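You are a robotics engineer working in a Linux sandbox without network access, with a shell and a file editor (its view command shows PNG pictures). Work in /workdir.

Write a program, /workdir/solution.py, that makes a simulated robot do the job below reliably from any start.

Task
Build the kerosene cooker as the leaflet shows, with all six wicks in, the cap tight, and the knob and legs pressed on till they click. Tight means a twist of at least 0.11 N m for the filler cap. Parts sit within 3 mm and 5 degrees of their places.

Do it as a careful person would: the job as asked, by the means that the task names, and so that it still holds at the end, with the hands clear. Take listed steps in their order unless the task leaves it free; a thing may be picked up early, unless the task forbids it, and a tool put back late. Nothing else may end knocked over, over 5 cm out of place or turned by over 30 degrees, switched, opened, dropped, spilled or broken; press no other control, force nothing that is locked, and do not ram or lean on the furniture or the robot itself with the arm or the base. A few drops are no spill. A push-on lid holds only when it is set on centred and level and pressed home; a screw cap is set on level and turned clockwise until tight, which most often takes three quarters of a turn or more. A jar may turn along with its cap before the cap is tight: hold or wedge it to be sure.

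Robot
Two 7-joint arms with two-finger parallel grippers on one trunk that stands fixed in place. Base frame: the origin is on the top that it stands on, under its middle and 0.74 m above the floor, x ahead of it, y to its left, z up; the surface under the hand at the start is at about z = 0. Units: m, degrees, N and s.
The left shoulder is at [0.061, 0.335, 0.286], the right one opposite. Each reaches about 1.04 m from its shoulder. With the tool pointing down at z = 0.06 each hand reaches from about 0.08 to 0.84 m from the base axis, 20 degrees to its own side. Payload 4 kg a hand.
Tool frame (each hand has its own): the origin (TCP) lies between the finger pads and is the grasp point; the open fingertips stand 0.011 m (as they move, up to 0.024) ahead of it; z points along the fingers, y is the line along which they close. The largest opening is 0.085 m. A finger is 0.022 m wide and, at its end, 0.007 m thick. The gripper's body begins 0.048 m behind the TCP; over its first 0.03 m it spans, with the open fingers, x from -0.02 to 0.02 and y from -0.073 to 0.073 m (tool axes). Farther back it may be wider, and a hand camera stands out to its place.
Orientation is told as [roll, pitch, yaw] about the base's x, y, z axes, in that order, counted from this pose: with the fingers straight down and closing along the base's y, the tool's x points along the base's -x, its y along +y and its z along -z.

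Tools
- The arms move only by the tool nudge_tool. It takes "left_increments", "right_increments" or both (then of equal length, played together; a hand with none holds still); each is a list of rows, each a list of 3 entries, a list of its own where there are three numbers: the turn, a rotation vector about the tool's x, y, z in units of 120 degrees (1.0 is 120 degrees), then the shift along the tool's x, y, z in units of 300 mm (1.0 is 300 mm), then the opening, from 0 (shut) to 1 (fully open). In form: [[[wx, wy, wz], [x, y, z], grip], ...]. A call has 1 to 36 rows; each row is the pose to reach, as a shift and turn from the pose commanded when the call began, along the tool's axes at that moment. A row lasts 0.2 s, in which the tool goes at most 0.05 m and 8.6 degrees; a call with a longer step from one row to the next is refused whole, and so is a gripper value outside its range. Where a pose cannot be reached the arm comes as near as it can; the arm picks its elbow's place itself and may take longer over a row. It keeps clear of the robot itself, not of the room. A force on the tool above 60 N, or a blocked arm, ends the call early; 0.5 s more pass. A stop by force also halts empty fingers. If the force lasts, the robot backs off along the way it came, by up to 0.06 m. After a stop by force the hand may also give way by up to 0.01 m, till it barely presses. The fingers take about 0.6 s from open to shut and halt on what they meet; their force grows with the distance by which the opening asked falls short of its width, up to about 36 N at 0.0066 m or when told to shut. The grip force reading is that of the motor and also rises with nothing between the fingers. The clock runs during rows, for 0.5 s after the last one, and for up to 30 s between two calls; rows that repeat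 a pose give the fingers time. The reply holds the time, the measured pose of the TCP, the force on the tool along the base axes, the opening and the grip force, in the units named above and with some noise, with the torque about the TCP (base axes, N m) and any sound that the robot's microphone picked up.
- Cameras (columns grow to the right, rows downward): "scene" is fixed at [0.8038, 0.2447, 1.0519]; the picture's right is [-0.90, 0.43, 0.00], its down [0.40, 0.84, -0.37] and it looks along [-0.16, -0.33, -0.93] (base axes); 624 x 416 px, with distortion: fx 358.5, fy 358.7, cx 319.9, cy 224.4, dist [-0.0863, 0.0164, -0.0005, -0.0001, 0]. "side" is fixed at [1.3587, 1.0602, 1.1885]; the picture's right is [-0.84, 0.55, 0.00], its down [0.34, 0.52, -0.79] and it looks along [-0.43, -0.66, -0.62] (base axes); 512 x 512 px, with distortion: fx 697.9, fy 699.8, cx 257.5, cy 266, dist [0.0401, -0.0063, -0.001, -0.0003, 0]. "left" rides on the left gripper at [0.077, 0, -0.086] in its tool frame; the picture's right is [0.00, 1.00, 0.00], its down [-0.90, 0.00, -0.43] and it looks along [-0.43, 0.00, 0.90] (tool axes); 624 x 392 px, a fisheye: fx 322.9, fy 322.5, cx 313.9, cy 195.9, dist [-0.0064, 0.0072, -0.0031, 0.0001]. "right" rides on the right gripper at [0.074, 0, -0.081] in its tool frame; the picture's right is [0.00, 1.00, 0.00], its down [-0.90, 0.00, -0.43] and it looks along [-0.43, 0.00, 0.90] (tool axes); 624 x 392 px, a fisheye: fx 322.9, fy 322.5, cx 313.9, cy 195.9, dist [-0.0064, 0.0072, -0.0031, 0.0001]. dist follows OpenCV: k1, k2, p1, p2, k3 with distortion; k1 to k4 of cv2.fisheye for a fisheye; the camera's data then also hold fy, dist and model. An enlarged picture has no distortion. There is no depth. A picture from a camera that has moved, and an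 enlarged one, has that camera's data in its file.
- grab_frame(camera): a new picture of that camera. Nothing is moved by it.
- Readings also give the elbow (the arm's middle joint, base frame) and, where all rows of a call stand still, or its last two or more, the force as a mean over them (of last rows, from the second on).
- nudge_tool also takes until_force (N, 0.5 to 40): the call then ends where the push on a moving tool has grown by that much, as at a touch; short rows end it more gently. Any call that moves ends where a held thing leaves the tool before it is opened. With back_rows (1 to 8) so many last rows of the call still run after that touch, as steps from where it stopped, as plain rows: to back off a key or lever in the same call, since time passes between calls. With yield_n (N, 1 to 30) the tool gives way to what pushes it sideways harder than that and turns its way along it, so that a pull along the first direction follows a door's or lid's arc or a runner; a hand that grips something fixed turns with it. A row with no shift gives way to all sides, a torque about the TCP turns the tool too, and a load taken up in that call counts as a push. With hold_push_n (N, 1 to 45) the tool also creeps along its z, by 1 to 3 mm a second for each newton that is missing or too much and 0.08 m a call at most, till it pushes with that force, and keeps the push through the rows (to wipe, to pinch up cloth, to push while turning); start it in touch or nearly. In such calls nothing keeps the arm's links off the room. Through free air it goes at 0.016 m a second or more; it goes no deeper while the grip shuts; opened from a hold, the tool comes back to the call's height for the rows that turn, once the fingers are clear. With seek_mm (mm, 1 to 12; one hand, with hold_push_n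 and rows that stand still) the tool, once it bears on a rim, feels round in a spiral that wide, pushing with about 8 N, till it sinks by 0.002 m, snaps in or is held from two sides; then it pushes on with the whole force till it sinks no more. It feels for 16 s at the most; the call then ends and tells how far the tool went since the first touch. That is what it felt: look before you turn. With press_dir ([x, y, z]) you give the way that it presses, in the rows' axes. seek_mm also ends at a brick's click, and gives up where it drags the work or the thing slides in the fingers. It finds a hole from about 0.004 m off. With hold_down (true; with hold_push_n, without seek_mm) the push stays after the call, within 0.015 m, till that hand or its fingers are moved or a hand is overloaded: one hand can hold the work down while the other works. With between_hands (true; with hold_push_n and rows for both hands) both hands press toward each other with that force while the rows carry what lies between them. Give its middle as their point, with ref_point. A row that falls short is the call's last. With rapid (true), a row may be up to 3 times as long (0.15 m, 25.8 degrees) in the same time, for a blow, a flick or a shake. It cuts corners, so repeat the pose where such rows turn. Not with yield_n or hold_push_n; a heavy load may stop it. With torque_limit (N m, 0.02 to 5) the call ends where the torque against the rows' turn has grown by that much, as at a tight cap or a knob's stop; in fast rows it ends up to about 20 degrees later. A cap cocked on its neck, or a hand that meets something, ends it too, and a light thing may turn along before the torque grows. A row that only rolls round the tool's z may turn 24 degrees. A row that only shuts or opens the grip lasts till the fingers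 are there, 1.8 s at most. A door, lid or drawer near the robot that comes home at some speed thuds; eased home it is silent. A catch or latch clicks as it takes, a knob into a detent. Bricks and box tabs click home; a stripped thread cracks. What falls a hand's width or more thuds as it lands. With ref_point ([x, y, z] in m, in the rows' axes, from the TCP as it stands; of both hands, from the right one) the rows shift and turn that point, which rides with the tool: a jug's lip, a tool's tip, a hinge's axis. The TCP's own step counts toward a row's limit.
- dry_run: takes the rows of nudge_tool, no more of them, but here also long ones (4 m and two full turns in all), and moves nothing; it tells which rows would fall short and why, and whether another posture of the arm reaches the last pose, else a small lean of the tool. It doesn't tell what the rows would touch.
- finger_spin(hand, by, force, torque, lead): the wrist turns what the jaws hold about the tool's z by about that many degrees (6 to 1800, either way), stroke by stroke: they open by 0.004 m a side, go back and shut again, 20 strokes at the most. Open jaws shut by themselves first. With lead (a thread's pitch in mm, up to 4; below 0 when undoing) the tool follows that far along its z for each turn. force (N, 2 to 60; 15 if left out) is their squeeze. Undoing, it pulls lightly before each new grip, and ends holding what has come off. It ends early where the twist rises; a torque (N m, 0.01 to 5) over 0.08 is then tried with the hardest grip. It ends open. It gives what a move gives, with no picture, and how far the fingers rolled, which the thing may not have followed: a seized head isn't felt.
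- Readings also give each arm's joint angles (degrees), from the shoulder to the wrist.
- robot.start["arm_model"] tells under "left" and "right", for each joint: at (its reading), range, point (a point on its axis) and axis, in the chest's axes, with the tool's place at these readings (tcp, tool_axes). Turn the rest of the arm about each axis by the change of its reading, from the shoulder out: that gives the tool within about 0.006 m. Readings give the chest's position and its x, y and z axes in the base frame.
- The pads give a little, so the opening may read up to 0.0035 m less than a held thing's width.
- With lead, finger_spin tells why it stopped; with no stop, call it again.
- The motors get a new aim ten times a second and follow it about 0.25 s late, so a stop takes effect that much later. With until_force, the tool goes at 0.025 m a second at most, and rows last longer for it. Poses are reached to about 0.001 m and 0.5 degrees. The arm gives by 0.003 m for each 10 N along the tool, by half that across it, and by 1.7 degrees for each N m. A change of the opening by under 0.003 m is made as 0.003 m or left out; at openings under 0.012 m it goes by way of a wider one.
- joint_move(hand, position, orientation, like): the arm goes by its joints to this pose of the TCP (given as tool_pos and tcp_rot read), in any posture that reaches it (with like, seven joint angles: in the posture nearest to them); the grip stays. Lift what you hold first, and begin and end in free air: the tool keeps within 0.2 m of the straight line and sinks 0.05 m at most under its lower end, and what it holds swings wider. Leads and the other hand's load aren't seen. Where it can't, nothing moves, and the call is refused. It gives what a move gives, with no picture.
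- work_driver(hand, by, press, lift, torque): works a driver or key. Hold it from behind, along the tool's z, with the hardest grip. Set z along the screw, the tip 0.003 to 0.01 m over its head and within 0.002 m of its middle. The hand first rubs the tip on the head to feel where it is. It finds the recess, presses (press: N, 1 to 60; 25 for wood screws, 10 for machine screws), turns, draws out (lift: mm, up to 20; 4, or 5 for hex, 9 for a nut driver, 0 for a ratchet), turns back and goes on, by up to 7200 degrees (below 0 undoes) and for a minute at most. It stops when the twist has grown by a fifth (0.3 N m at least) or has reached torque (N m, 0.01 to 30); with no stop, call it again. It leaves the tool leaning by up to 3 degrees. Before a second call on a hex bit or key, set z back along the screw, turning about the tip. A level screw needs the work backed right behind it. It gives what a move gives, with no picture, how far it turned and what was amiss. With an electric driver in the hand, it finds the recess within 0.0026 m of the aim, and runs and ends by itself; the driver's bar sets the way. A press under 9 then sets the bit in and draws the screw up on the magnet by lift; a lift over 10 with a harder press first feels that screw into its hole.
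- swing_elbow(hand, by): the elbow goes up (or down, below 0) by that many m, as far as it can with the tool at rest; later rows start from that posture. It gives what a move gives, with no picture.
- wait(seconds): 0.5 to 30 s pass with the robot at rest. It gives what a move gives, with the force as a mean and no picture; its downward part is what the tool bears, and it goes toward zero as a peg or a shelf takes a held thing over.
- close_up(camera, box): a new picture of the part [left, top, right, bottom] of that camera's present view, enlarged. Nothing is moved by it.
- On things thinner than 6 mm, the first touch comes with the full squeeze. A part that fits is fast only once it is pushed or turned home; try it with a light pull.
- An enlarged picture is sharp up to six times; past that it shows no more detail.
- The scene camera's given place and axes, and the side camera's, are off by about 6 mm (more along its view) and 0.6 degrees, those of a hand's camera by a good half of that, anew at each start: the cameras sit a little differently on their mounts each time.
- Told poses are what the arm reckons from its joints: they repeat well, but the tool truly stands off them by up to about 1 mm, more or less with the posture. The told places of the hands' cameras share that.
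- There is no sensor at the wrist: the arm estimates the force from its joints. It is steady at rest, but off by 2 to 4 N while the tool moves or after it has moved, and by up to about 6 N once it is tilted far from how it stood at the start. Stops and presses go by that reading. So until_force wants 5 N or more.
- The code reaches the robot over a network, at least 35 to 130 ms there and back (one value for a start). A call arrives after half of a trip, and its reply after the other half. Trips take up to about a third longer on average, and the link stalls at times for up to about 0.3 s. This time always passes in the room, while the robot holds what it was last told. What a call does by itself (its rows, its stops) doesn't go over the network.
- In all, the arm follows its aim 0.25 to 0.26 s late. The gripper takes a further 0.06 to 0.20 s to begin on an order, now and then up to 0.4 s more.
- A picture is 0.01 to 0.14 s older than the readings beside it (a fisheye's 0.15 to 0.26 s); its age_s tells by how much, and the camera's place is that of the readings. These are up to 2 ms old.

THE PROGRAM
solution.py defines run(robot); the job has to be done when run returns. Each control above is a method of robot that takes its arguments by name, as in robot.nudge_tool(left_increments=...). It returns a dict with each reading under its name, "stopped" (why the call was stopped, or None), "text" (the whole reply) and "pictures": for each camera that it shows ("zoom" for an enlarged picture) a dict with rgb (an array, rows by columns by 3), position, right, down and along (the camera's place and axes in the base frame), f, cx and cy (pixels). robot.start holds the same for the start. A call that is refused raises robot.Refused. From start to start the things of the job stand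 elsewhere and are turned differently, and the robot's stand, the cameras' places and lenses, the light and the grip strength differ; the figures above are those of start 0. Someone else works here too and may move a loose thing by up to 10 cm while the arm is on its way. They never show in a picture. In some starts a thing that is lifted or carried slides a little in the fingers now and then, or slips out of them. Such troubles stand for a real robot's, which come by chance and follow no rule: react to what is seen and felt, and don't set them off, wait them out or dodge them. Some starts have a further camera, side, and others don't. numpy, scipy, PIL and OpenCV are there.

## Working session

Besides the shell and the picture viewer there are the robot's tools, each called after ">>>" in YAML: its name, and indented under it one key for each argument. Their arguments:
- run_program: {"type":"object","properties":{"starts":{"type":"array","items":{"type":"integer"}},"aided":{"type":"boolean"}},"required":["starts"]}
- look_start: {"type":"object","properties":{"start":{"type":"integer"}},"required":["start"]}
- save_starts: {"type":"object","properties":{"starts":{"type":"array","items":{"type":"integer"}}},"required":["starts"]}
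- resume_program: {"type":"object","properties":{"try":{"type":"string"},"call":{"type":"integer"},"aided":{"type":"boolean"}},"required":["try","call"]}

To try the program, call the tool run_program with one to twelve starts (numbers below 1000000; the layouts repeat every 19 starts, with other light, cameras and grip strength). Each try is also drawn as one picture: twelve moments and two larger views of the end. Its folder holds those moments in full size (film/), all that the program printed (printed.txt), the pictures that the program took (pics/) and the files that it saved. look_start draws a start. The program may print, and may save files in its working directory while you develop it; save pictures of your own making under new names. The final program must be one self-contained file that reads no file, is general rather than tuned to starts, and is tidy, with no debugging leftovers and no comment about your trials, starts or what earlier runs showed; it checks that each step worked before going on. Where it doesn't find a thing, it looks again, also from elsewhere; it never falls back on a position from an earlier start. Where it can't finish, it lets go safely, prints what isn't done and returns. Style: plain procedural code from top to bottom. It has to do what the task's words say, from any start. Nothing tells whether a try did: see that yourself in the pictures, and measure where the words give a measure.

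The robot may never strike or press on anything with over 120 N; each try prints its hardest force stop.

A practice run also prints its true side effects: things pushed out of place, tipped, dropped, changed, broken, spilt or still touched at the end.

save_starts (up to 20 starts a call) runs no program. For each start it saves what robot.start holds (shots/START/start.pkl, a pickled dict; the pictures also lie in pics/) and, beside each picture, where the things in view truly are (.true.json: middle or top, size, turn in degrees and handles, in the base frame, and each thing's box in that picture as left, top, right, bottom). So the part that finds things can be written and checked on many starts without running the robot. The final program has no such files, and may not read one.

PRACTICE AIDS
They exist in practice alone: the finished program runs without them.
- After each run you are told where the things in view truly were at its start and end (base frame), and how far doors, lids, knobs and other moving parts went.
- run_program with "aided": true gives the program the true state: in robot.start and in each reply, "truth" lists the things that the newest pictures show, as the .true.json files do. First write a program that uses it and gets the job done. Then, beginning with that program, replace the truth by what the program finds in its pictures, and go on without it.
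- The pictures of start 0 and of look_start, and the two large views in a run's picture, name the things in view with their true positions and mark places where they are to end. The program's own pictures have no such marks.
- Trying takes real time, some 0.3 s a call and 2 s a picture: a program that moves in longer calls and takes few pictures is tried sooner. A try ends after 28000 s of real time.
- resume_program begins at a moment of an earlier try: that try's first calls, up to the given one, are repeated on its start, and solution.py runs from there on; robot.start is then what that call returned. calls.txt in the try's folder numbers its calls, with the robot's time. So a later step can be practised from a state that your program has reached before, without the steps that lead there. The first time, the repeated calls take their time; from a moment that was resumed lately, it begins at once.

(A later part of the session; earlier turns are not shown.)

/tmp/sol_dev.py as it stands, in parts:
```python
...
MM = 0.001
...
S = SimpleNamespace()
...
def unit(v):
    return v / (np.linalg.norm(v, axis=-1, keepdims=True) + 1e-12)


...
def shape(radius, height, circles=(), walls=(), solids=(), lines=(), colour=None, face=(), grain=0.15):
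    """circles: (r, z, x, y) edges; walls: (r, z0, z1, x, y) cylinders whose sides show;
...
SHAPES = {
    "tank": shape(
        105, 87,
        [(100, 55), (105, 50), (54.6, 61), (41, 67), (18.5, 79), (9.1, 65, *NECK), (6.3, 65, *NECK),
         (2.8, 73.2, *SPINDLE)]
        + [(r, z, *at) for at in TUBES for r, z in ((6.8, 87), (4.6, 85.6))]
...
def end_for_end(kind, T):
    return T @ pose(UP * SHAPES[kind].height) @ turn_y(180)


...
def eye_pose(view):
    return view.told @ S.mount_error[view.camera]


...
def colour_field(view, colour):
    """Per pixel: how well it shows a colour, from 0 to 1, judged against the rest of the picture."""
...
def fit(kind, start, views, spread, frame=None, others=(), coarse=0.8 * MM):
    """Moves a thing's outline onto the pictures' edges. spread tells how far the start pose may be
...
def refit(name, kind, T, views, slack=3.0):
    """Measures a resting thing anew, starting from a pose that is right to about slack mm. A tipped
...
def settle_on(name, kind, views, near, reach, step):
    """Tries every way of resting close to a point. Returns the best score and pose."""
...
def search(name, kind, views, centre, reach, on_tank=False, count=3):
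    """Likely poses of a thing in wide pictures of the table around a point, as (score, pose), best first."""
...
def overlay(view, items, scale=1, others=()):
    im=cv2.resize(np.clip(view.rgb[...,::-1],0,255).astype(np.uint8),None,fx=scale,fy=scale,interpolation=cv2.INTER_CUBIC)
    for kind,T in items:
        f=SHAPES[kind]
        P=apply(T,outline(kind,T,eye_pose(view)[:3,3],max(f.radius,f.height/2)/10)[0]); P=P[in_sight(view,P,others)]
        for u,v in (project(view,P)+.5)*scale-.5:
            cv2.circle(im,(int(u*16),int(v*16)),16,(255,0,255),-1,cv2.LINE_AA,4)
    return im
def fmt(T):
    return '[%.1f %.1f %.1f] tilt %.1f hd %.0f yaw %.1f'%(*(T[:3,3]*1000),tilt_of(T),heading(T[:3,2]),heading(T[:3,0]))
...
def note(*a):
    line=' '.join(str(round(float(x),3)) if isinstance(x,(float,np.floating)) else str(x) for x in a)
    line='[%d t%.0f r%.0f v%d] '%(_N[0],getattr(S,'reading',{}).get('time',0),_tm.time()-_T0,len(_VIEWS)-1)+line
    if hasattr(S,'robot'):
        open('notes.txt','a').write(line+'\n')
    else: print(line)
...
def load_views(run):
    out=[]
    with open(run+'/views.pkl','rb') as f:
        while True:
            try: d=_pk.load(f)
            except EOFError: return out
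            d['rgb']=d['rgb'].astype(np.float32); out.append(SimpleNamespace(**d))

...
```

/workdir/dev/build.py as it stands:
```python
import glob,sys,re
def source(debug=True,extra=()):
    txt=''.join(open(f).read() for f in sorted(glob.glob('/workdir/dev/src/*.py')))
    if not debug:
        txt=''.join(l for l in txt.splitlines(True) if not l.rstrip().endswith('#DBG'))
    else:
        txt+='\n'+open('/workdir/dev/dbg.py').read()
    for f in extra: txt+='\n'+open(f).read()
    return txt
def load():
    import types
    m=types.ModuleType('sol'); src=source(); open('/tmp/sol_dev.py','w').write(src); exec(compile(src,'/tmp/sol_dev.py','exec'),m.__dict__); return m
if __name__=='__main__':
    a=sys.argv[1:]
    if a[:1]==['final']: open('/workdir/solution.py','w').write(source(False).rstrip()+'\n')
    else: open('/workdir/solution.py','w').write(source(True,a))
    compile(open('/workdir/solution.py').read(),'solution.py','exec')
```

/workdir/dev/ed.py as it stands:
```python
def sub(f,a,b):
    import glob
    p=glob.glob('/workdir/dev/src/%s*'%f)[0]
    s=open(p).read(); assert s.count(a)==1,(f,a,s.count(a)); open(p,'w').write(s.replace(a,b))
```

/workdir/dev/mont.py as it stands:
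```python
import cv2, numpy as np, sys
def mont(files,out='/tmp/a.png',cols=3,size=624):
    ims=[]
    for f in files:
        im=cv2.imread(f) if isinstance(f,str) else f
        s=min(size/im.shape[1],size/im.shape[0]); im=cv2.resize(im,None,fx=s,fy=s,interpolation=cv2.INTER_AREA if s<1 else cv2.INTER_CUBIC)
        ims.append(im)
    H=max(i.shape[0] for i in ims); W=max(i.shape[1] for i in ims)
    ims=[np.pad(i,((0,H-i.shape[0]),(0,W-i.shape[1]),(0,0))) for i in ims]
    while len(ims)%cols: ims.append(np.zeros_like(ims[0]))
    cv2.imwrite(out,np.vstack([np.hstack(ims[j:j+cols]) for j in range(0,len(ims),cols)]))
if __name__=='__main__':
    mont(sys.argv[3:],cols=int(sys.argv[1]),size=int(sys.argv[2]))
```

```bash
cd /workdir/runs/019_start3; grep -n "leg 3\|leg 2" notes.txt | head -3; cut -c1-220 notes.txt | tail -42
```

```text
128:[245 t554 r1110 v69] take leg 2 right lean 0 True cost 0.528
129:[247 t558 r1116 v70] look leg 2 0.826 [446.3 -349.0 9.0] tilt 0.1 hd 6 yaw -90.0 [ 0.8 -0.4 -0. ]
135:[260 t581 r1157 v73] seat leg 2 0.795 [-0.  -0.   0.1] 0.121
[236 t538 r1074 v68] lowered [0.8 0.2 1.1] False [0.7, -0.5, 4.1] 
[237 t540 r1082 v68] press [2.  1.7 0.5] False [-0.2, -0.5, 12.1] 
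[242 t552 r1103 v68] push [1.6 0.3 0.1] False [-2.6, -0.6, 18.1] snap
[245 t554 r1110 v69] seat leg 1 0.934 [ 0.  -0.   1.7] 0.179
[245 t554 r1110 v69] take leg 2 right lean 0 True cost 0.528
[247 t558 r1116 v70] look leg 2 0.826 [446.3 -349.0 9.0] tilt 0.1 hd 6 yaw -90.0 [ 0.8 -0.4 -0. ]
[250 t564 r1122 v70] gripped 11.8 24.8 [ 0.3 -0.2  0.1]
[253 t570 r1131 v71] tank 0.829 [527.7 -80.5 0.2] tilt 0.0 hd 85 yaw 1.0 [-0.2  0.1 -0.2]
[254 t570 r1133 v72] load 0.692 [0.1 0.1 0.3] 0.309 loose 0.706 [-0.1  0.1  0.9] 0.495
[256 t576 r1142 v72] lowered [-0.   0.1  0.8] False [-0.3, -1.5, 4.7] 
[257 t578 r1149 v72] press [ 0.9  0.7 -0.5] False [-2.3, -3.2, 14.8] snap
[260 t581 r1157 v73] seat leg 2 0.795 [-0.  -0.   0.1] 0.121
[260 t581 r1157 v73] take leg 3 right lean 0 True cost 0.808
[262 t588 r1167 v74] look leg 3 0.809 [446.2 -419.2 8.9] tilt 0.0 hd 33 yaw 180.0 [ 0.2 -0.6 -0.1]
[265 t594 r1175 v74] gripped 11.8 24.8 [-0.3  0.  -0.2]
[267 t598 r1182 v74] dropped leg 3 [512.3 -278.6 52.4] tilt 0.2 hd 130 yaw 164.9
[267 t598 r1182 v74] again: the leg 3 is not where it was
[271 t604 r1198 v76] find leg 3 0.262 [422.2 -331.1 15.0] tilt 90.0 hd 90 yaw -89.6
[276 t621 r1226 v78] examine leg 3 0.219 0.32 [419.2 -327.8 15.0] tilt 90.0 hd 90 yaw 90.3
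[276 t621 r1226 v78] find leg 3 0.197 [460.6 -366.0 15.0] tilt 90.0 hd 60 yaw 60.2
[276 t621 r1226 v78] find leg 3 0.066 [537.8 -104.7 61.0] tilt 90.0 hd -151 yaw -151.0
[280 t629 r1248 v80] find leg 3 0.283 [703.6 -364.4 15.0] tilt 90.0 hd -90 yaw 90.4
[284 t645 r1270 v82] examine leg 3 0.232 0.324 [706.6 -368.8 15.0] tilt 90.0 hd -90 yaw -89.7
[284 t645 r1270 v82] find leg 3 0.25 [468.9 -371.6 15.0] tilt 90.0 hd 62 yaw 61.7
[288 t653 r1283 v84] examine leg 3 0.155 0.247 [461.1 -368.1 15.0] tilt 90.0 hd 60 yaw -119.6
[288 t653 r1283 v84] find leg 3 0.152 [365.3 -326.8 15.0] tilt 90.0 hd -18 yaw 161.6
[292 t660 r1307 v86] find leg 3 0.376 [590.2 -91.7 85.6] tilt 90.0 hd -177 yaw 2.2
[296 t678 r1334 v88] examine leg 3 0.373 0.672 [578.3 -46.1 85.5] tilt 90.0 hd -147 yaw 33.3
[296 t678 r1334 v88] find leg 3 0.311 [421.5 -209.4 15.0] tilt 90.0 hd -90 yaw -89.9
[296 t678 r1334 v88] find leg 3 0.246 [701.0 98.3 6.0] tilt 90.0 hd 177 yaw 177.7
[300 t687 r1359 v90] find leg 3 0.347 [499.0 -299.1 15.0] tilt 90.0 hd -115 yaw 65.2
[304 t704 r1387 v92] examine leg 3 0.054 0.109 [492.7 -301.0 15.0] tilt 90.0 hd -108 yaw 71.6
[304 t704 r1387 v92] find leg 3 0.328 [462.6 -368.3 15.0] tilt 90.0 hd 62 yaw 61.6
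[304 t704 r1387 v92] find leg 3 0.284 [418.4 -332.1 15.0] tilt 90.0 hd 90 yaw -89.6
[309 t718 r1419 v94] find leg 3 0.215 [729.4 298.5 15.0] tilt 90.0 hd -150 yaw 30.3
[309 t718 r1419 v94] find leg 3 0.201 [389.6 197.8 15.0] tilt 90.0 hd 1 yaw -179.4
[309 t718 r1419 v94] find leg 3 0.188 [757.9 201.0 15.0] tilt 90.0 hd -180 yaw -179.8
[313 t731 r1447 v96] find leg 3 0.247 [285.5 132.4 -0.0] tilt 0.4 hd 172 yaw -0.0
[313 t731 r1447 v96] find leg 3 0.224 [359.7 146.3 6.0] tilt 90.0 hd 79 yaw -100.8
[313 t731 r1447 v96] find leg 3 0.19 [477.7 133.3 15.0] tilt 90.0 hd 72 yaw -107.5
[313 t731 r1447 v96] stopped: the leg 3 is nowhere to be seen
[314 t743 r1463 v96] end 14
```

```bash
cd /workdir/dev; cat show.py; python3 show.py 019_start10 3 480 15 17n 18n 19n 18 19; cp /tmp/a.png /tmp/a1.png;  python3 show.py 019_start3 3 600 75n 76n 77n 91n 92n 92
```

```text
import build,sys; globals().update(build.load().__dict__)
from mont import mont
# show.py RUN COLS SIZE v1 v2 ... : overlays the state noted at the NEXT view (suffix r = raw)
V=load_views('/workdir/runs/'+sys.argv[1]); ims=[]
for a in sys.argv[4:]:
    i=int(a.rstrip('rn')); v=V[i]; n=V[min(i+1,len(V)-1)] if a.endswith('n') else v
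    S.mount_error=v.mount_error; S.held={}
    items=[] if a.endswith('r') else [kT for k,kT in n.things.items() if k not in [h['name'] for h in v.held.values()]]+[(h['kind'],v.tool@n.held.get(k,h)['pose']) for k,h in v.held.items() if k==v.camera]
    im=overlay(v,items); cv2.putText(im,a,(5,20),0,.7,(0,0,255),2); ims.append(im)
mont(ims,cols=int(sys.argv[2]),size=int(sys.argv[3]))
```

View /tmp/a1.png

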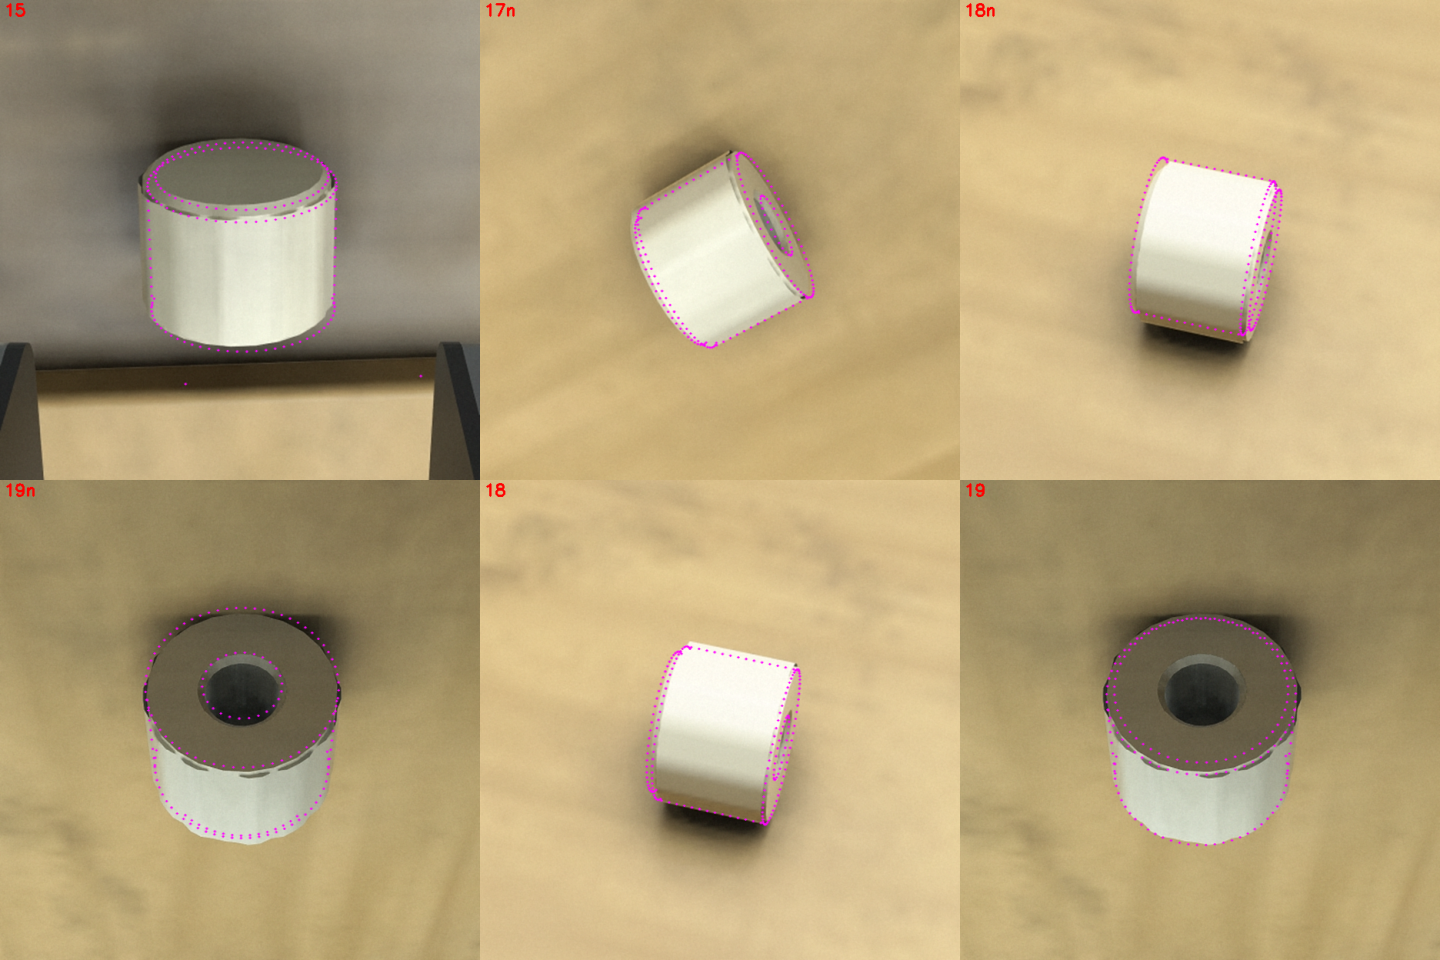

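View /tmp/a.png

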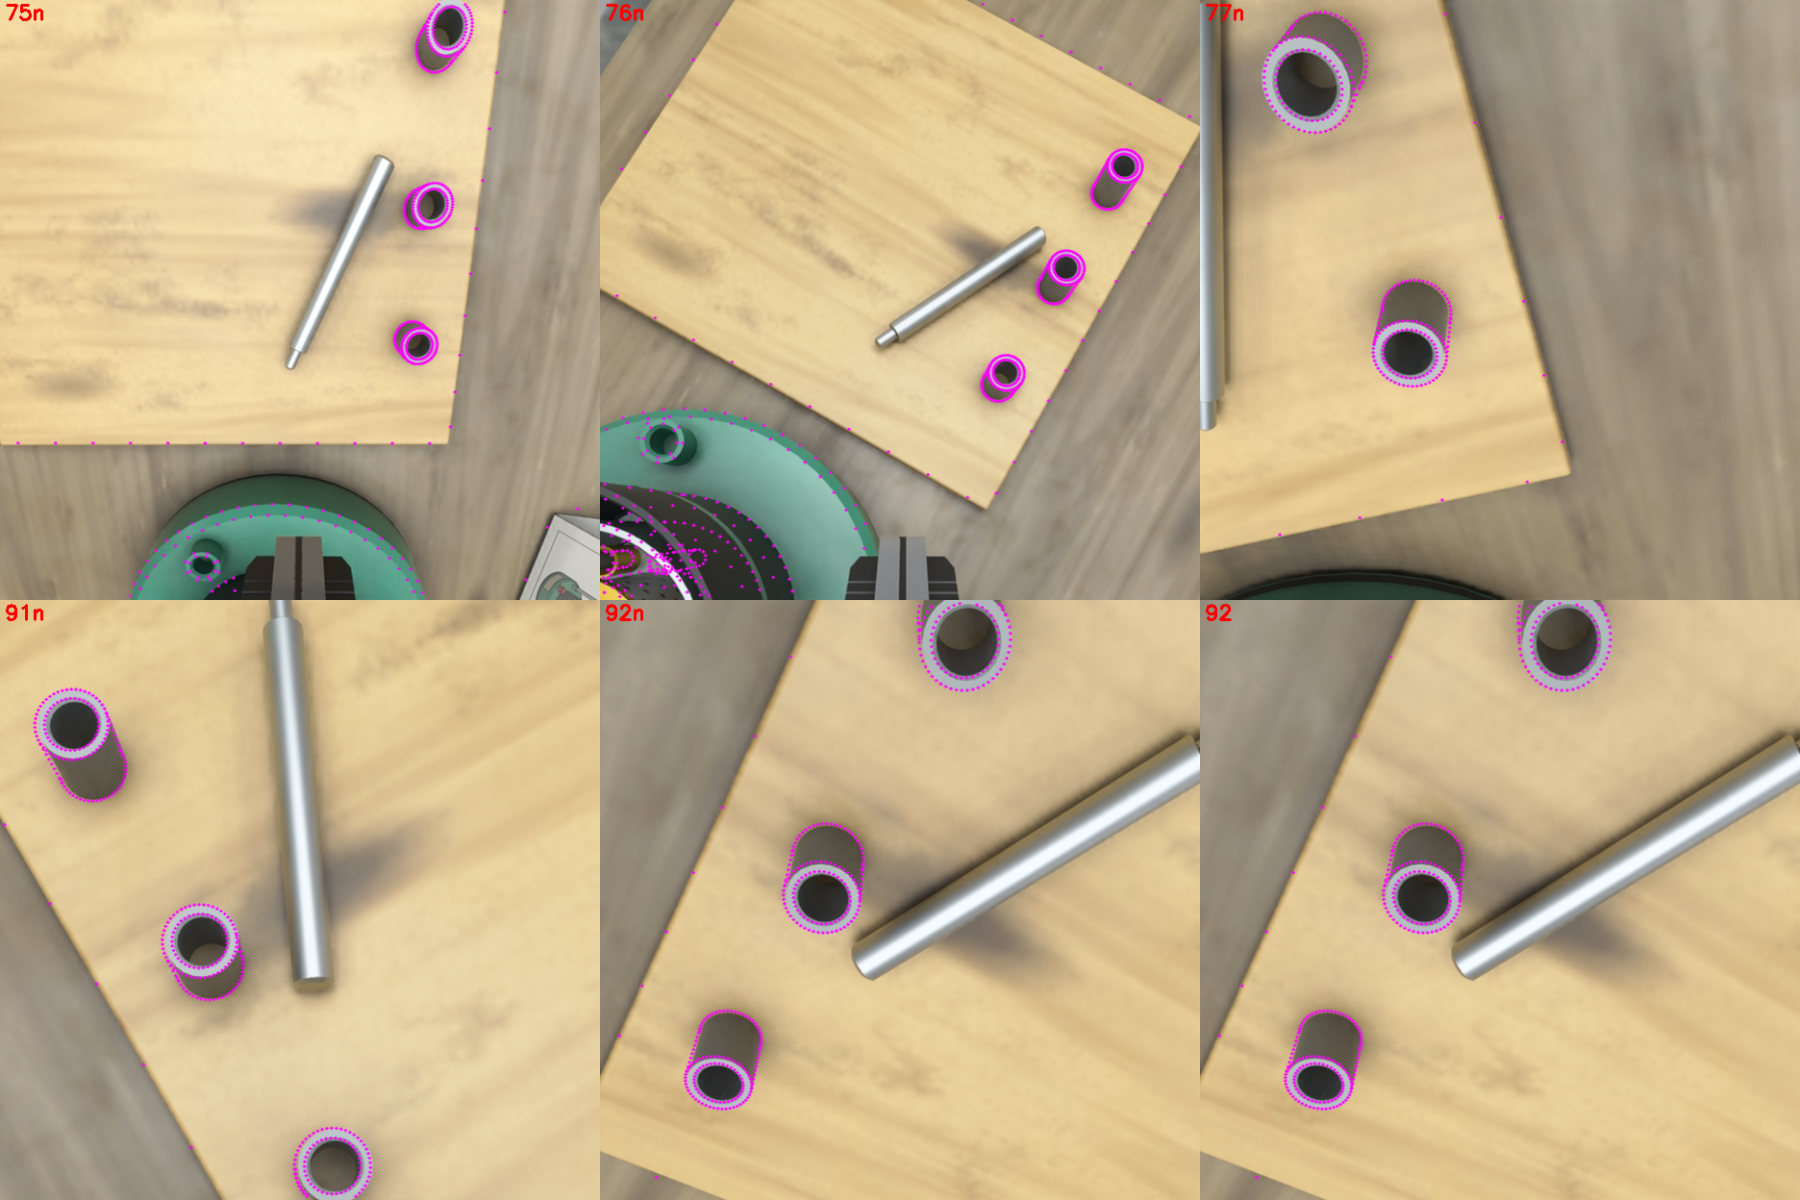

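```bash
cd /workdir/runs; for f in 01[1-9]_*/notes.txt; do grep -B3 -A6 "dropped" $f | grep "gripped\|dropped\|examine\|lowered" | cut -c1-150 | sed "s|^|${f%%/*} |"; done | grep -B1 -A1 dropped | head -70; grep -h "bore" 01[4-9]_*/notes.txt | awk '{print $6,$7,$8}' | sort | tr '\n' ';'
```

```text
011_start3 [85 t190 r302 v27] gripped 25.9 25.1 [ 0.5  0.4 -0.1]
011_start3 [93 t208 r338 v29] dropped cap [652.0 -116.4 83.0] tilt 0.3 hd -16 yaw -167.1
011_start3 [101 t224 r364 v33] examine cap 0.443 0.276 [652.3 -115.4 55.6] tilt 0.2 hd 12 yaw -0.1
011_start3 [176 t374 r599 v69] gripped 25.5 24.6 [ 0.2 -0.   0.5]
011_start3 [182 t389 r634 v71] dropped cap [681.3 -145.0 83.4] tilt 0.1 hd -90 yaw 124.1
014_start9 [198 t463 r794 v53] gripped 48.8 35.9 [ 0.3 -0.5  0.2]
014_start9 [199 t464 r796 v53] dropped small sleeve [631.2 -426.5 38.9] tilt 0.2 hd -164 yaw 158.8
014_start9 [207 t479 r826 v57] examine small sleeve 0.613 0.638 [630.8 -427.4 8.8] tilt 0.0 hd 29 yaw -0.0
--
018_start11 [174 t403 r685 v49] gripped 4.0 33.8 [ 0.6 -0.1 -0.6]
018_start11 [175 t404 r688 v49] dropped wide sleeve [530.2 -168.4 39.6] tilt 0.1 hd 163 yaw -71.1
018_start11 [183 t417 r711 v53] examine wide sleeve 0.606 0.651 [532.7 -168.7 8.8] tilt 0.6 hd -100 yaw -0.0
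--
018_start11 [216 t475 r813 v62] gripped 4.0 33.6 [ 0.6 -0.3 -0.1]
018_start11 [218 t479 r822 v62] dropped shield [571.0 -158.5 132.8] tilt 0.6 hd 146 yaw -164.0
018_start11 [226 t492 r848 v66] examine shield 0.776 0.677 [567.1 -203.8 8.6] tilt 0.2 hd 62 yaw -0.0
018_start11 [231 t501 r862 v67] gripped 3.2 32.8 [-0.2  0.3 -0.2]
018_start11 [232 t503 r864 v67] dropped shield [567.9 -203.2 40.0] tilt 0.2 hd -161 yaw -163.1
018_start11 [240 t515 r885 v71] examine shield 0.886 0.756 [565.9 -201.7 8.7] tilt 0.3 hd -62 yaw -0.0
--
018_start15 [190 t426 r727 v54] gripped 3.4 25.3 [ 0.4  0.4 -0.2]
018_start15 [192 t429 r732 v54] dropped wide sleeve [533.4 -163.7 131.1] tilt 0.3 hd 119 yaw 45.4
018_start15 [200 t442 r756 v58] examine wide sleeve 0.508 0.543 [537.9 -200.2 9.3] tilt 0.0 hd -121 yaw 0.0
--
019_start3 [160 t396 r796 v45] gripped 48.5 25.3 [-0.2  0.2  0.2]
019_start3 [161 t398 r799 v45] dropped small sleeve [660.2 -417.2 39.4] tilt 0.1 hd 119 yaw -179.3
019_start3 [169 t412 r829 v49] examine small sleeve 0.709 0.774 [659.8 -418.8 9.4] tilt 0.0 hd -26 yaw -0.0
--
019_start3 [265 t594 r1175 v74] gripped 11.8 24.8 [-0.3  0.  -0.2]
019_start3 [267 t598 r1182 v74] dropped leg 3 [512.3 -278.6 52.4] tilt 0.2 hd 130 yaw 164.9
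019_start3 [276 t621 r1226 v78] examine leg 3 0.219 0.32 [419.2 -327.8 15.0] tilt 90.0 hd 90 yaw 90.3
019_start6 [154 t391 r756 v45] gripped 7.4 27.3 [-0.   0.3  0.5]
019_start6 [156 t395 r765 v45] dropped wick 4 [519.0 124.8 79.8] tilt 0.3 hd 100 yaw -171.1
019_start6 [164 t411 r801 v49] examine wick 4 0.703 0.592 [540.1 161.9 9.1] tilt 0.2 hd -153 yaw -0.0
--
019_start7 [37 t107 r209 v13] gripped 22.8 39.9 [ 0.3 -0.9  0.9]
019_start7 [39 t112 r221 v13] dropped knob [502.1 42.2 88.8] tilt 0.3 hd -178 yaw -146.5
019_start7 [47 t126 r252 v17] examine knob 0.816 0.674 [519.8 74.8 -0.1] tilt 0.3 hd 30 yaw 0.2
cap 0 0.818;cap 0 0.902;cap 0 0.921;cap 0 0.928;cap 0 0.944;cap 1 0.005;cap 1 0.005;cap 1 0.006;cap 1 0.006;cap 1 0.007;cap 1 0.01;cap 1 0.01;cap 1 0.012;cap 1 0.014;cap 1 0.016;cap 1 0.016;cap 1 0.017;cap 1 0.022;cap 1 0.024;cap 1 0.027;cap 1 0.03;cap 1 0.032;cap 1 0.032;cap 1 0.037;cap 1 0.043;cap 1 0.048;cap 1 0.048;cap 1 0.051;cap 1 0.085;cap 1 0.245;cap 1 0.326;knob 0 0.042;knob 0 0.083;knob 0 0.096;knob 0 0.392;knob 0 0.406;knob 0 0.408;knob 0 0.411;knob 0 0.414;knob 0 0.416;knob 0 0.451;knob 0 0.523;knob 0 0.524;knob 0 0.546;knob 0 0.556;knob 0 0.681;knob 0 0.687;knob 1 0.001;knob 1 0.002;knob 1 0.002;knob 1 0.002;knob 1 0.002;knob 1 0.003;knob 1 0.004;knob 1 0.004;knob 1 0.004;knob 1 0.004;knob 1 0.005;knob 1 0.005;knob 1 0.006;knob 1 0.006;knob 1 0.006;knob 1 0.006;knob 1 0.009;knob 1 0.01;knob 1 0.014;knob 1 0.014;knob 1 0.015;knob 1 0.018;knob 1 0.027;knob 1 0.047;knob 1 0.047;knob 1 0.054;knob 1 0.063;knob 1 0.077;knob 1 0.353;knob 1 0.353;knob 1 0.427;knob 1 0.57;knob 1 0.588;knob 1 0.608;knob 1 0.613;knob 1 0.62;knob 1 0.621;knob 1 0.623;knob 1 0.633;knob 1 0.633;knob 1 0.639;knob 1 0.639;knob 1 0.64;
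```

```bash
cd /workdir
cd dev; cat > t33.py <<'EOF'
import build,sys,glob; M=build.load(); globals().update(M.__dict__)
M.note=lambda *a: None
from mont import mont
import re
ims=[]
for run in sorted(glob.glob('/workdir/runs/01[489]_*')):
    try: V=load_views(run)
    except Exception: continue
    seen=0
    for l in open(run+'/notes.txt'):
        m=re.match(r'\[\d+ t\d+ r\d+ v(\d+)\] bore (\w+) (\d) ([\d.]+)',l)
        if not m or m[2]!='knob': continue
        i=int(m[1]); seen+=1
        if seen>5: break
        v=V[i]; S.mount_error=v.mount_error; S.held={}; S.things=dict(v.things)
        T=(V[i+1].things.get('knob') or v.things['knob'])[1]
        T=refit('knob','knob',T,[v],1.5)[0]
        U=max((T,end_for_end('knob',T)),key=lambda U:unit(eye_pose(v)[:3,3]-U[:3,3])@-U[:3,2]); f=unit(eye_pose(v)[:3,3]-U[:3,3])@-U[:3,2]
        out=[]
        for r in (4.3,4.8,5.0,5.2,5.4):
            SHAPES['knob bore']=shape(r,18,[(r,0)],grain=.28)
            out.append(round(fit('knob bore',U,[v],(.4,.4,.4,1,1,1),coarse=.3*MM)[1],2))
        if max(out)>.12 or f<.5: print(run[-12:],i,m[4],'facing %.2f'%f,out)
EOF
python3 t33.py
```

```text
/018_start13 19 0.054 facing 0.39 [0.09, 0.07, 0.08, 0.07, 0.07]
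/018_start13 22 0.427 facing 0.12 [0.51, 0.54, 0.54, 0.55, 0.56]
s/018_start2 14 0.083 facing 0.44 [0.08, 0.1, 0.1, 0.1, 0.1]
s/018_start2 19 0.588 facing 0.36 [0.09, 0.09, 0.08, 0.07, 0.34]
s/018_start2 22 0.353 facing 0.15 [0.4, 0.43, 0.5, 0.51, 0.52]
s/018_start2 26 0.096 facing 0.49 [0.09, 0.09, 0.08, 0.08, 0.07]
s/018_start2 28 0.042 facing 0.49 [0.08, 0.06, 0.05, 0.05, 0.06]
/019_start10 14 0.681 facing 0.27 [0.65, 0.7, 0.77, 0.82, 0.8]
/019_start10 15 0.047 facing 0.39 [0.08, 0.06, 0.07, 0.07, 0.06]
/019_start10 18 0.451 facing 0.05 [0.7, 0.62, 0.4, 0.43, 0.55]
/019_start10 19 0.608 facing 0.81 [0.9, 0.82, 0.75, 0.76, 0.78]
/019_start10 21 0.406 facing 0.06 [0.57, 0.51, 0.47, 0.59, 0.6]
/019_start14 14 0.687 facing 0.23 [0.67, 0.71, 0.77, 0.83, 0.76]
/019_start14 15 0.077 facing 0.42 [0.09, 0.08, 0.08, 0.07, 0.08]
/019_start14 18 0.639 facing 0.26 [0.66, 0.71, 0.77, 0.8, 0.78]
s/019_start6 19 0.523 facing 0.40 [0.07, 0.28, 0.28, 0.27, 0.27]
s/019_start6 20 0.57 facing 0.72 [0.86, 0.78, 0.75, 0.83, 0.84]
s/019_start6 22 0.556 facing 0.36 [0.07, 0.07, 0.07, 0.07, 0.28]
s/019_start6 23 0.353 facing 0.15 [0.47, 0.48, 0.5, 0.5, 0.51]
```

```bash
cd /workdir/dev; cat > /tmp/p.py <<'EOF'
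from ed import sub
sub('20','''"knob bore": shape(4.8, 18, [(4.8, 0)]),''','''"knob bore": shape(5.1, 18, [(5.1, 0)], grain=0.28),''')
sub('20','''(11.6, 0), (4.8, 0)]''','''(11.6, 0), (5.1, 0)]''')
sub('60','''    _, end, view = max(facing, key=lambda choice: choice[0])
    share =''','''    squareness, end, view = max(facing, key=lambda choice: choice[0])
    if squareness < 0.3:
        return T
    share =''')
sub('60','''note("bore", name, end, share)''','''note("bore", name, end, share, squareness)''')
sub('60','''[end if share > 0.55 else 1 - end]''','''[end if share > 0.45 else 1 - end]''')
sub('60','''    turn_step = 360 / np.clip(round(2.5 * max(form.radius, form.height / 2) / step), 12, 36)''','''    turn_step = 360 / np.clip(round(3 * max(form.radius, form.height / 2) / step), 12, 36 if form.radius > 0.01 else 120)''')
EOF
PYTHONPATH=. python3 /tmp/p.py; cat > t34.py <<'EOF'
import build,sys,time; M=build.load(); globals().update(M.__dict__)
V=load_views('/workdir/runs/019_start3'); S.verbose=1
for a,c,r in ((75,(0.512,-0.2786),.15),(79,None,.25)):
    v=V[a]; S.mount_error=v.mount_error; S.held={}; S.things=dict(v.things); c=c or S.things['right board'][1][:2,3]
    t=time.time()
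    for sc,T in search('leg 3','leg',V[a:a+2],np.array(c),r,on_tank=True,count=4): print(round(sc,2),fmt(T))
    print(time.time()-t)
sc,T=settle_on('leg 3','leg',V[91:93],np.array([.49,-.32,0]),.016,.0016); print(sc,fmt(T))
for U in (T,end_for_end('leg',T)): print(refit('leg 3','leg',U,V[91:93],1.0)[1])
from mont import mont
mont([overlay(v,[('leg',T)]) for v in (V[75],V[91],V[92])],cols=3,size=600)
EOF
python3 t34.py
```

```text
[0 t0 r8 v-1]    cand leg 0.352 0.482 0.5 0.37 [466.1 -369.0 15.0] tilt 90.0 hd 64 yaw -116.2
[0 t0 r8 v-1]    cand leg 0.205 0.137 0.5 0.074 [555.7 -119.3 61.0] tilt 90.0 hd -160 yaw -159.6
[0 t0 r8 v-1]    cand leg 0.217 0.086 0.5 0.039 [617.6 -154.7 61.0] tilt 90.0 hd 176 yaw -4.2
[0 t0 r9 v-1]    cand leg 0.234 0.378 0.5 0.262 [422.2 -331.1 15.0] tilt 90.0 hd 90 yaw -89.6
[0 t0 r9 v-1]    cand leg 0.157 0.184 0.5 0.097 [407.2 -329.3 6.0] tilt 90.0 hd 82 yaw 81.7
0.37 [466.1 -369.0 15.0] tilt 90.0 hd 64 yaw -116.2
0.26 [422.2 -331.1 15.0] tilt 90.0 hd 90 yaw -89.6
0.07 [555.7 -119.3 61.0] tilt 90.0 hd -160 yaw -159.6
0.04 [617.6 -154.7 61.0] tilt 90.0 hd 176 yaw -4.2
8.19932746887207
[0 t0 r26 v-1]    cand leg 0.368 0.573 0.5 0.442 [470.6 -371.9 15.0] tilt 90.0 hd 65 yaw -115.1
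[0 t0 r26 v-1]    cand leg 0.189 0.222 0.5 0.134 [374.6 -307.8 15.0] tilt 90.0 hd -26 yaw 153.7
[0 t0 r26 v-1]    cand leg 0.189 0.242 0.5 0.149 [389.6 -274.7 15.0] tilt 90.0 hd -22 yaw 157.3
[0 t0 r26 v-1]    cand leg 0.252 0.401 0.5 0.283 [703.6 -364.4 15.0] tilt 90.0 hd -90 yaw 90.4
0.44 [470.6 -371.9 15.0] tilt 90.0 hd 65 yaw -115.1
0.28 [703.6 -364.4 15.0] tilt 90.0 hd -90 yaw 90.4
0.15 [389.6 -274.7 15.0] tilt 90.0 hd -22 yaw 157.3
0.13 [374.6 -307.8 15.0] tilt 90.0 hd -26 yaw 153.7
17.82472562789917
[0 t0 r27 v-1]    cand leg 0.318 0.331 0.5 0.248 [466.4 -370.3 14.8] tilt 89.8 hd 64 yaw 63.9
0.24768090063391676 [466.4 -370.3 14.8] tilt 89.8 hd 64 yaw 63.9
0.4327816409366295
0.3509463917839856
```

View /tmp/a.png

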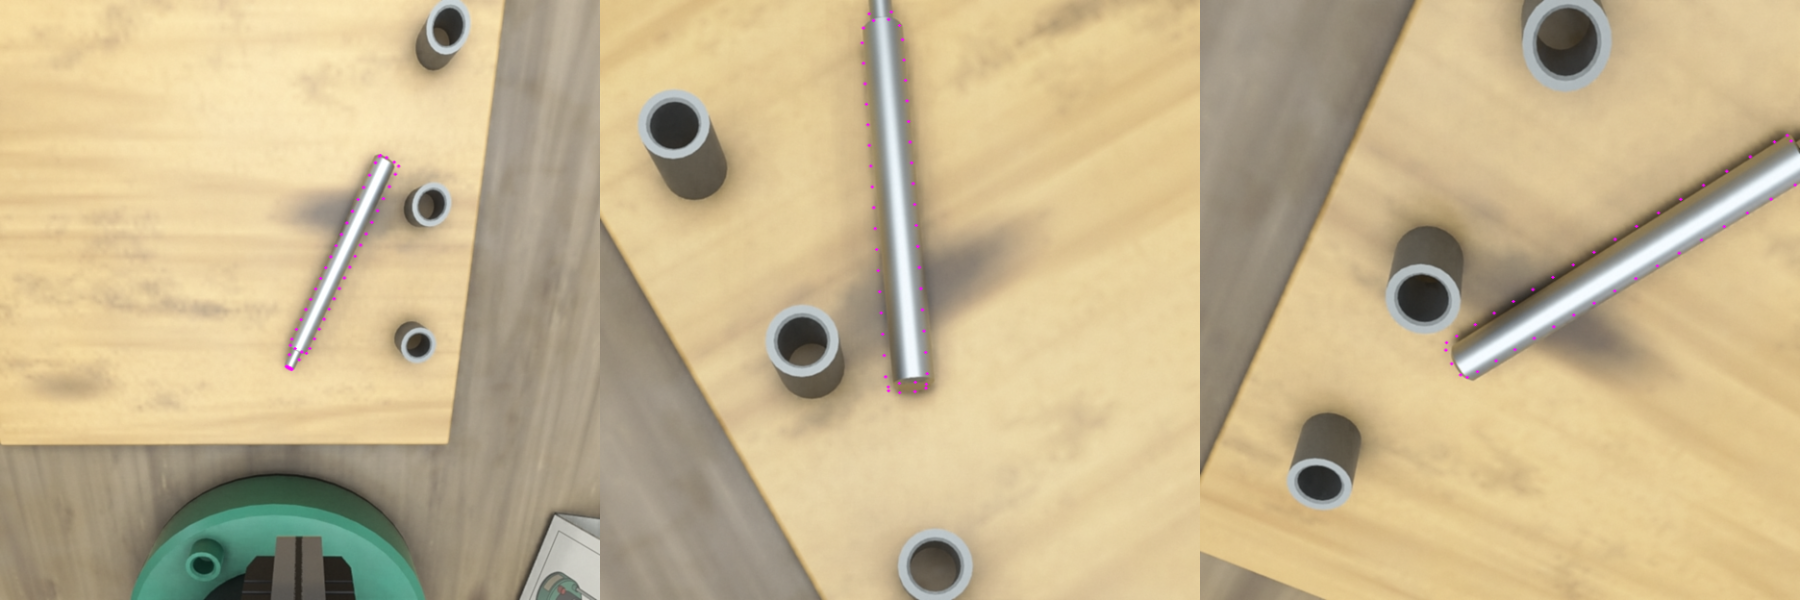

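```bash
cd /workdir/dev; cat > t35.py <<'EOF'
import build,sys,time; M=build.load(); globals().update(M.__dict__)
V=load_views('/workdir/runs/019_start3')
for t in V[92].truth: print(t)
from mont import mont
mont([cv2.cvtColor((colour_field(v,'white')*255).astype(np.uint8),cv2.COLOR_GRAY2BGR) for v in (V[75],V[91],V[70])]+[overlay(V[70],[])],cols=4,size=450)
EOF
python3 t35.py; cat t21.py; cat e8.py
```

```text
{'name': 'cooker tank', 'centre': [0.527, -0.081, 0.044], 'size': [0.21, 0.21, 0.087], 'yaw': 91.0, 'tilt': 0, 'foot_top_z': [0.0, 0.087]}
{'name': 'wick', 'centre': [0.558, -0.098, 0.087], 'size': [0.008, 0.008, 0.04], 'yaw': 74.0, 'tilt': 0, 'foot_top_z': [0.067, 0.107]}
{'name': 'wick', 'centre': [0.528, -0.115, 0.087], 'size': [0.008, 0.008, 0.04], 'yaw': 73.0, 'tilt': 0, 'foot_top_z': [0.067, 0.107]}
{'name': 'wick', 'centre': [0.498, -0.099, 0.087], 'size': [0.008, 0.008, 0.04], 'yaw': 74.0, 'tilt': 0, 'foot_top_z': [0.067, 0.107]}
{'name': 'wick', 'centre': [0.498, -0.064, 0.087], 'size': [0.008, 0.008, 0.04], 'yaw': 73.0, 'tilt': 0, 'foot_top_z': [0.067, 0.107]}
{'name': 'wick', 'centre': [0.527, -0.047, 0.087], 'size': [0.008, 0.008, 0.04], 'yaw': 73.0, 'tilt': 0, 'foot_top_z': [0.067, 0.107]}
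{'name': 'wick', 'centre': [0.557, -0.064, 0.087], 'size': [0.008, 0.008, 0.04], 'yaw': 77.0, 'tilt': 0, 'foot_top_z': [0.067, 0.107]}
{'name': 'small flame sleeve', 'centre': [0.527, -0.081, 0.1], 'size': [0.049, 0.049, 0.065], 'yaw': 66.0, 'tilt': 0, 'foot_top_z': [0.067, 0.132]}
{'name': 'wide flame sleeve', 'centre': [0.528, -0.081, 0.099], 'size': [0.093, 0.093, 0.075], 'yaw': 110.0, 'tilt': 0, 'foot_top_z': [0.061, 0.136]}
{'name': 'heat shield', 'centre': [0.528, -0.081, 0.105], 'size': [0.12, 0.12, 0.1], 'yaw': 151.0, 'tilt': 0, 'foot_top_z': [0.055, 0.155]}
{'name': 'flame spreader', 'centre': [0.527, -0.08, 0.138], 'size': [0.058, 0.058, 0.026], 'yaw': -46.0, 'tilt': 0, 'foot_top_z': [0.125, 0.151]}
{'name': 'pan ring', 'centre': [0.565, 0.197, 0.023], 'size': [0.169, 0.174, 0.027], 'yaw': 113.0, 'tilt': 0, 'foot_top_z': [0.009, 0.036]}
{'name': 'filler cap', 'centre': [0.611, -0.079, 0.066], 'size': [0.026, 0.026, 0.017], 'yaw': -68.0, 'tilt': 0, 'foot_top_z': [0.057, 0.074]}
{'name': 'wick knob', 'centre': [0.484, -0.008, 0.07], 'size': [0.023, 0.023, 0.018], 'yaw': 148.0, 'tilt': 0, 'foot_top_z': [0.061, 0.079]}
{'name': 'cooker leg', 'centre': [0.494, -0.316, 0.015], 'size': [0.012, 0.012, 0.121], 'yaw': 155.0, 'tilt': 90, 'foot_top_z': [0.007, 0.023]}
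{'name': 'cooker leg', 'centre': [0.443, -0.082, 0.116], 'size': [0.012, 0.012, 0.121], 'yaw': 151.0, 'tilt': 0, 'foot_top_z': [0.055, 0.176]}
import build,sys,time,pickle; M=build.load(); globals().update(M.__dict__)
TN={'knob':'wick knob','cap':'filler cap','ring':'pan ring','spreader':'flame spreader','small sleeve':'small flame sleeve','wide sleeve':'wide flame sleeve','shield':'heat shield'}
log=[]; M.note=lambda *a: log.append(a)
for r in sys.argv[1:]:
    n=int(r.split('start')[1]); st=pickle.load(open('/workdir/shots/%d/start.pkl'%(n%19),'rb'))
    set_up(SimpleNamespace(start=st)); del S.robot
    V=load_views('/workdir/runs/'+r); L=V[min(12,len(V)-1)]; S.things={k:v for k,v in V[5].things.items() if k in('tank','left board','right board','leaflet')}; S.mount_error=L.mount_error
    out=[]; log.clear()
    for vs in (V[5:7],V[11:13]):
        if len(vs)<2: continue
        hand=vs[0].camera; row,kinds={'left':('wick',['ring','knob']),'right':('leg',['shield','wide sleeve','small sleeve','spreader','cap'])}[hand]
        survey_board(hand,vs,row,kinds)
        tr={t['name']:t for v in vs for t in v.truth or []}
        for k in kinds:
            sc=[a[1] for a in log if a[0]==k][0]; t=tr.get(TN[k])
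            if k not in S.things: out.append('%s MISSING %.2f'%(k,sc)); continue
            T=S.things[k][1]; out.append('%s %.2f %s t%.0f/%s'%(k[:3],sc,'%.0f'%(np.linalg.norm(middle_of(k,T)-t['centre'])/MM) if t else '?',tilt_of(T),t and t['tilt']))
    print(r,' | '.join(out),flush=True)
def run(robot):
    restore(robot,'014_start0',67)
    hand='right'
    def cap():
        r=command('grab_frame',camera='right')
        t=r.get('truth')
        t=t['things'] if isinstance(t,dict) else t; return [(x['name'][-4:],x['yaw'],x['centre'][2]) for x in t if 'cap' in x['name'] or 'tank' in x['name']]
    print(cap())
    r=command('finger_spin',hand=hand,by=-90,force=40,lead=-2.0); print('undo',r['stopped'],r.get('fingers rolled'),cap())
    for tq in (0.05,0.08,0.11,0.14,0.18,0.18,0.24,0.3,0.4,0.55):
        r=command('finger_spin',hand=hand,by=120,torque=tq,lead=2.0)
        print(tq,str(r['stopped'])[:50],r.get('fingers rolled'),r.get('heard',''),cap())
```

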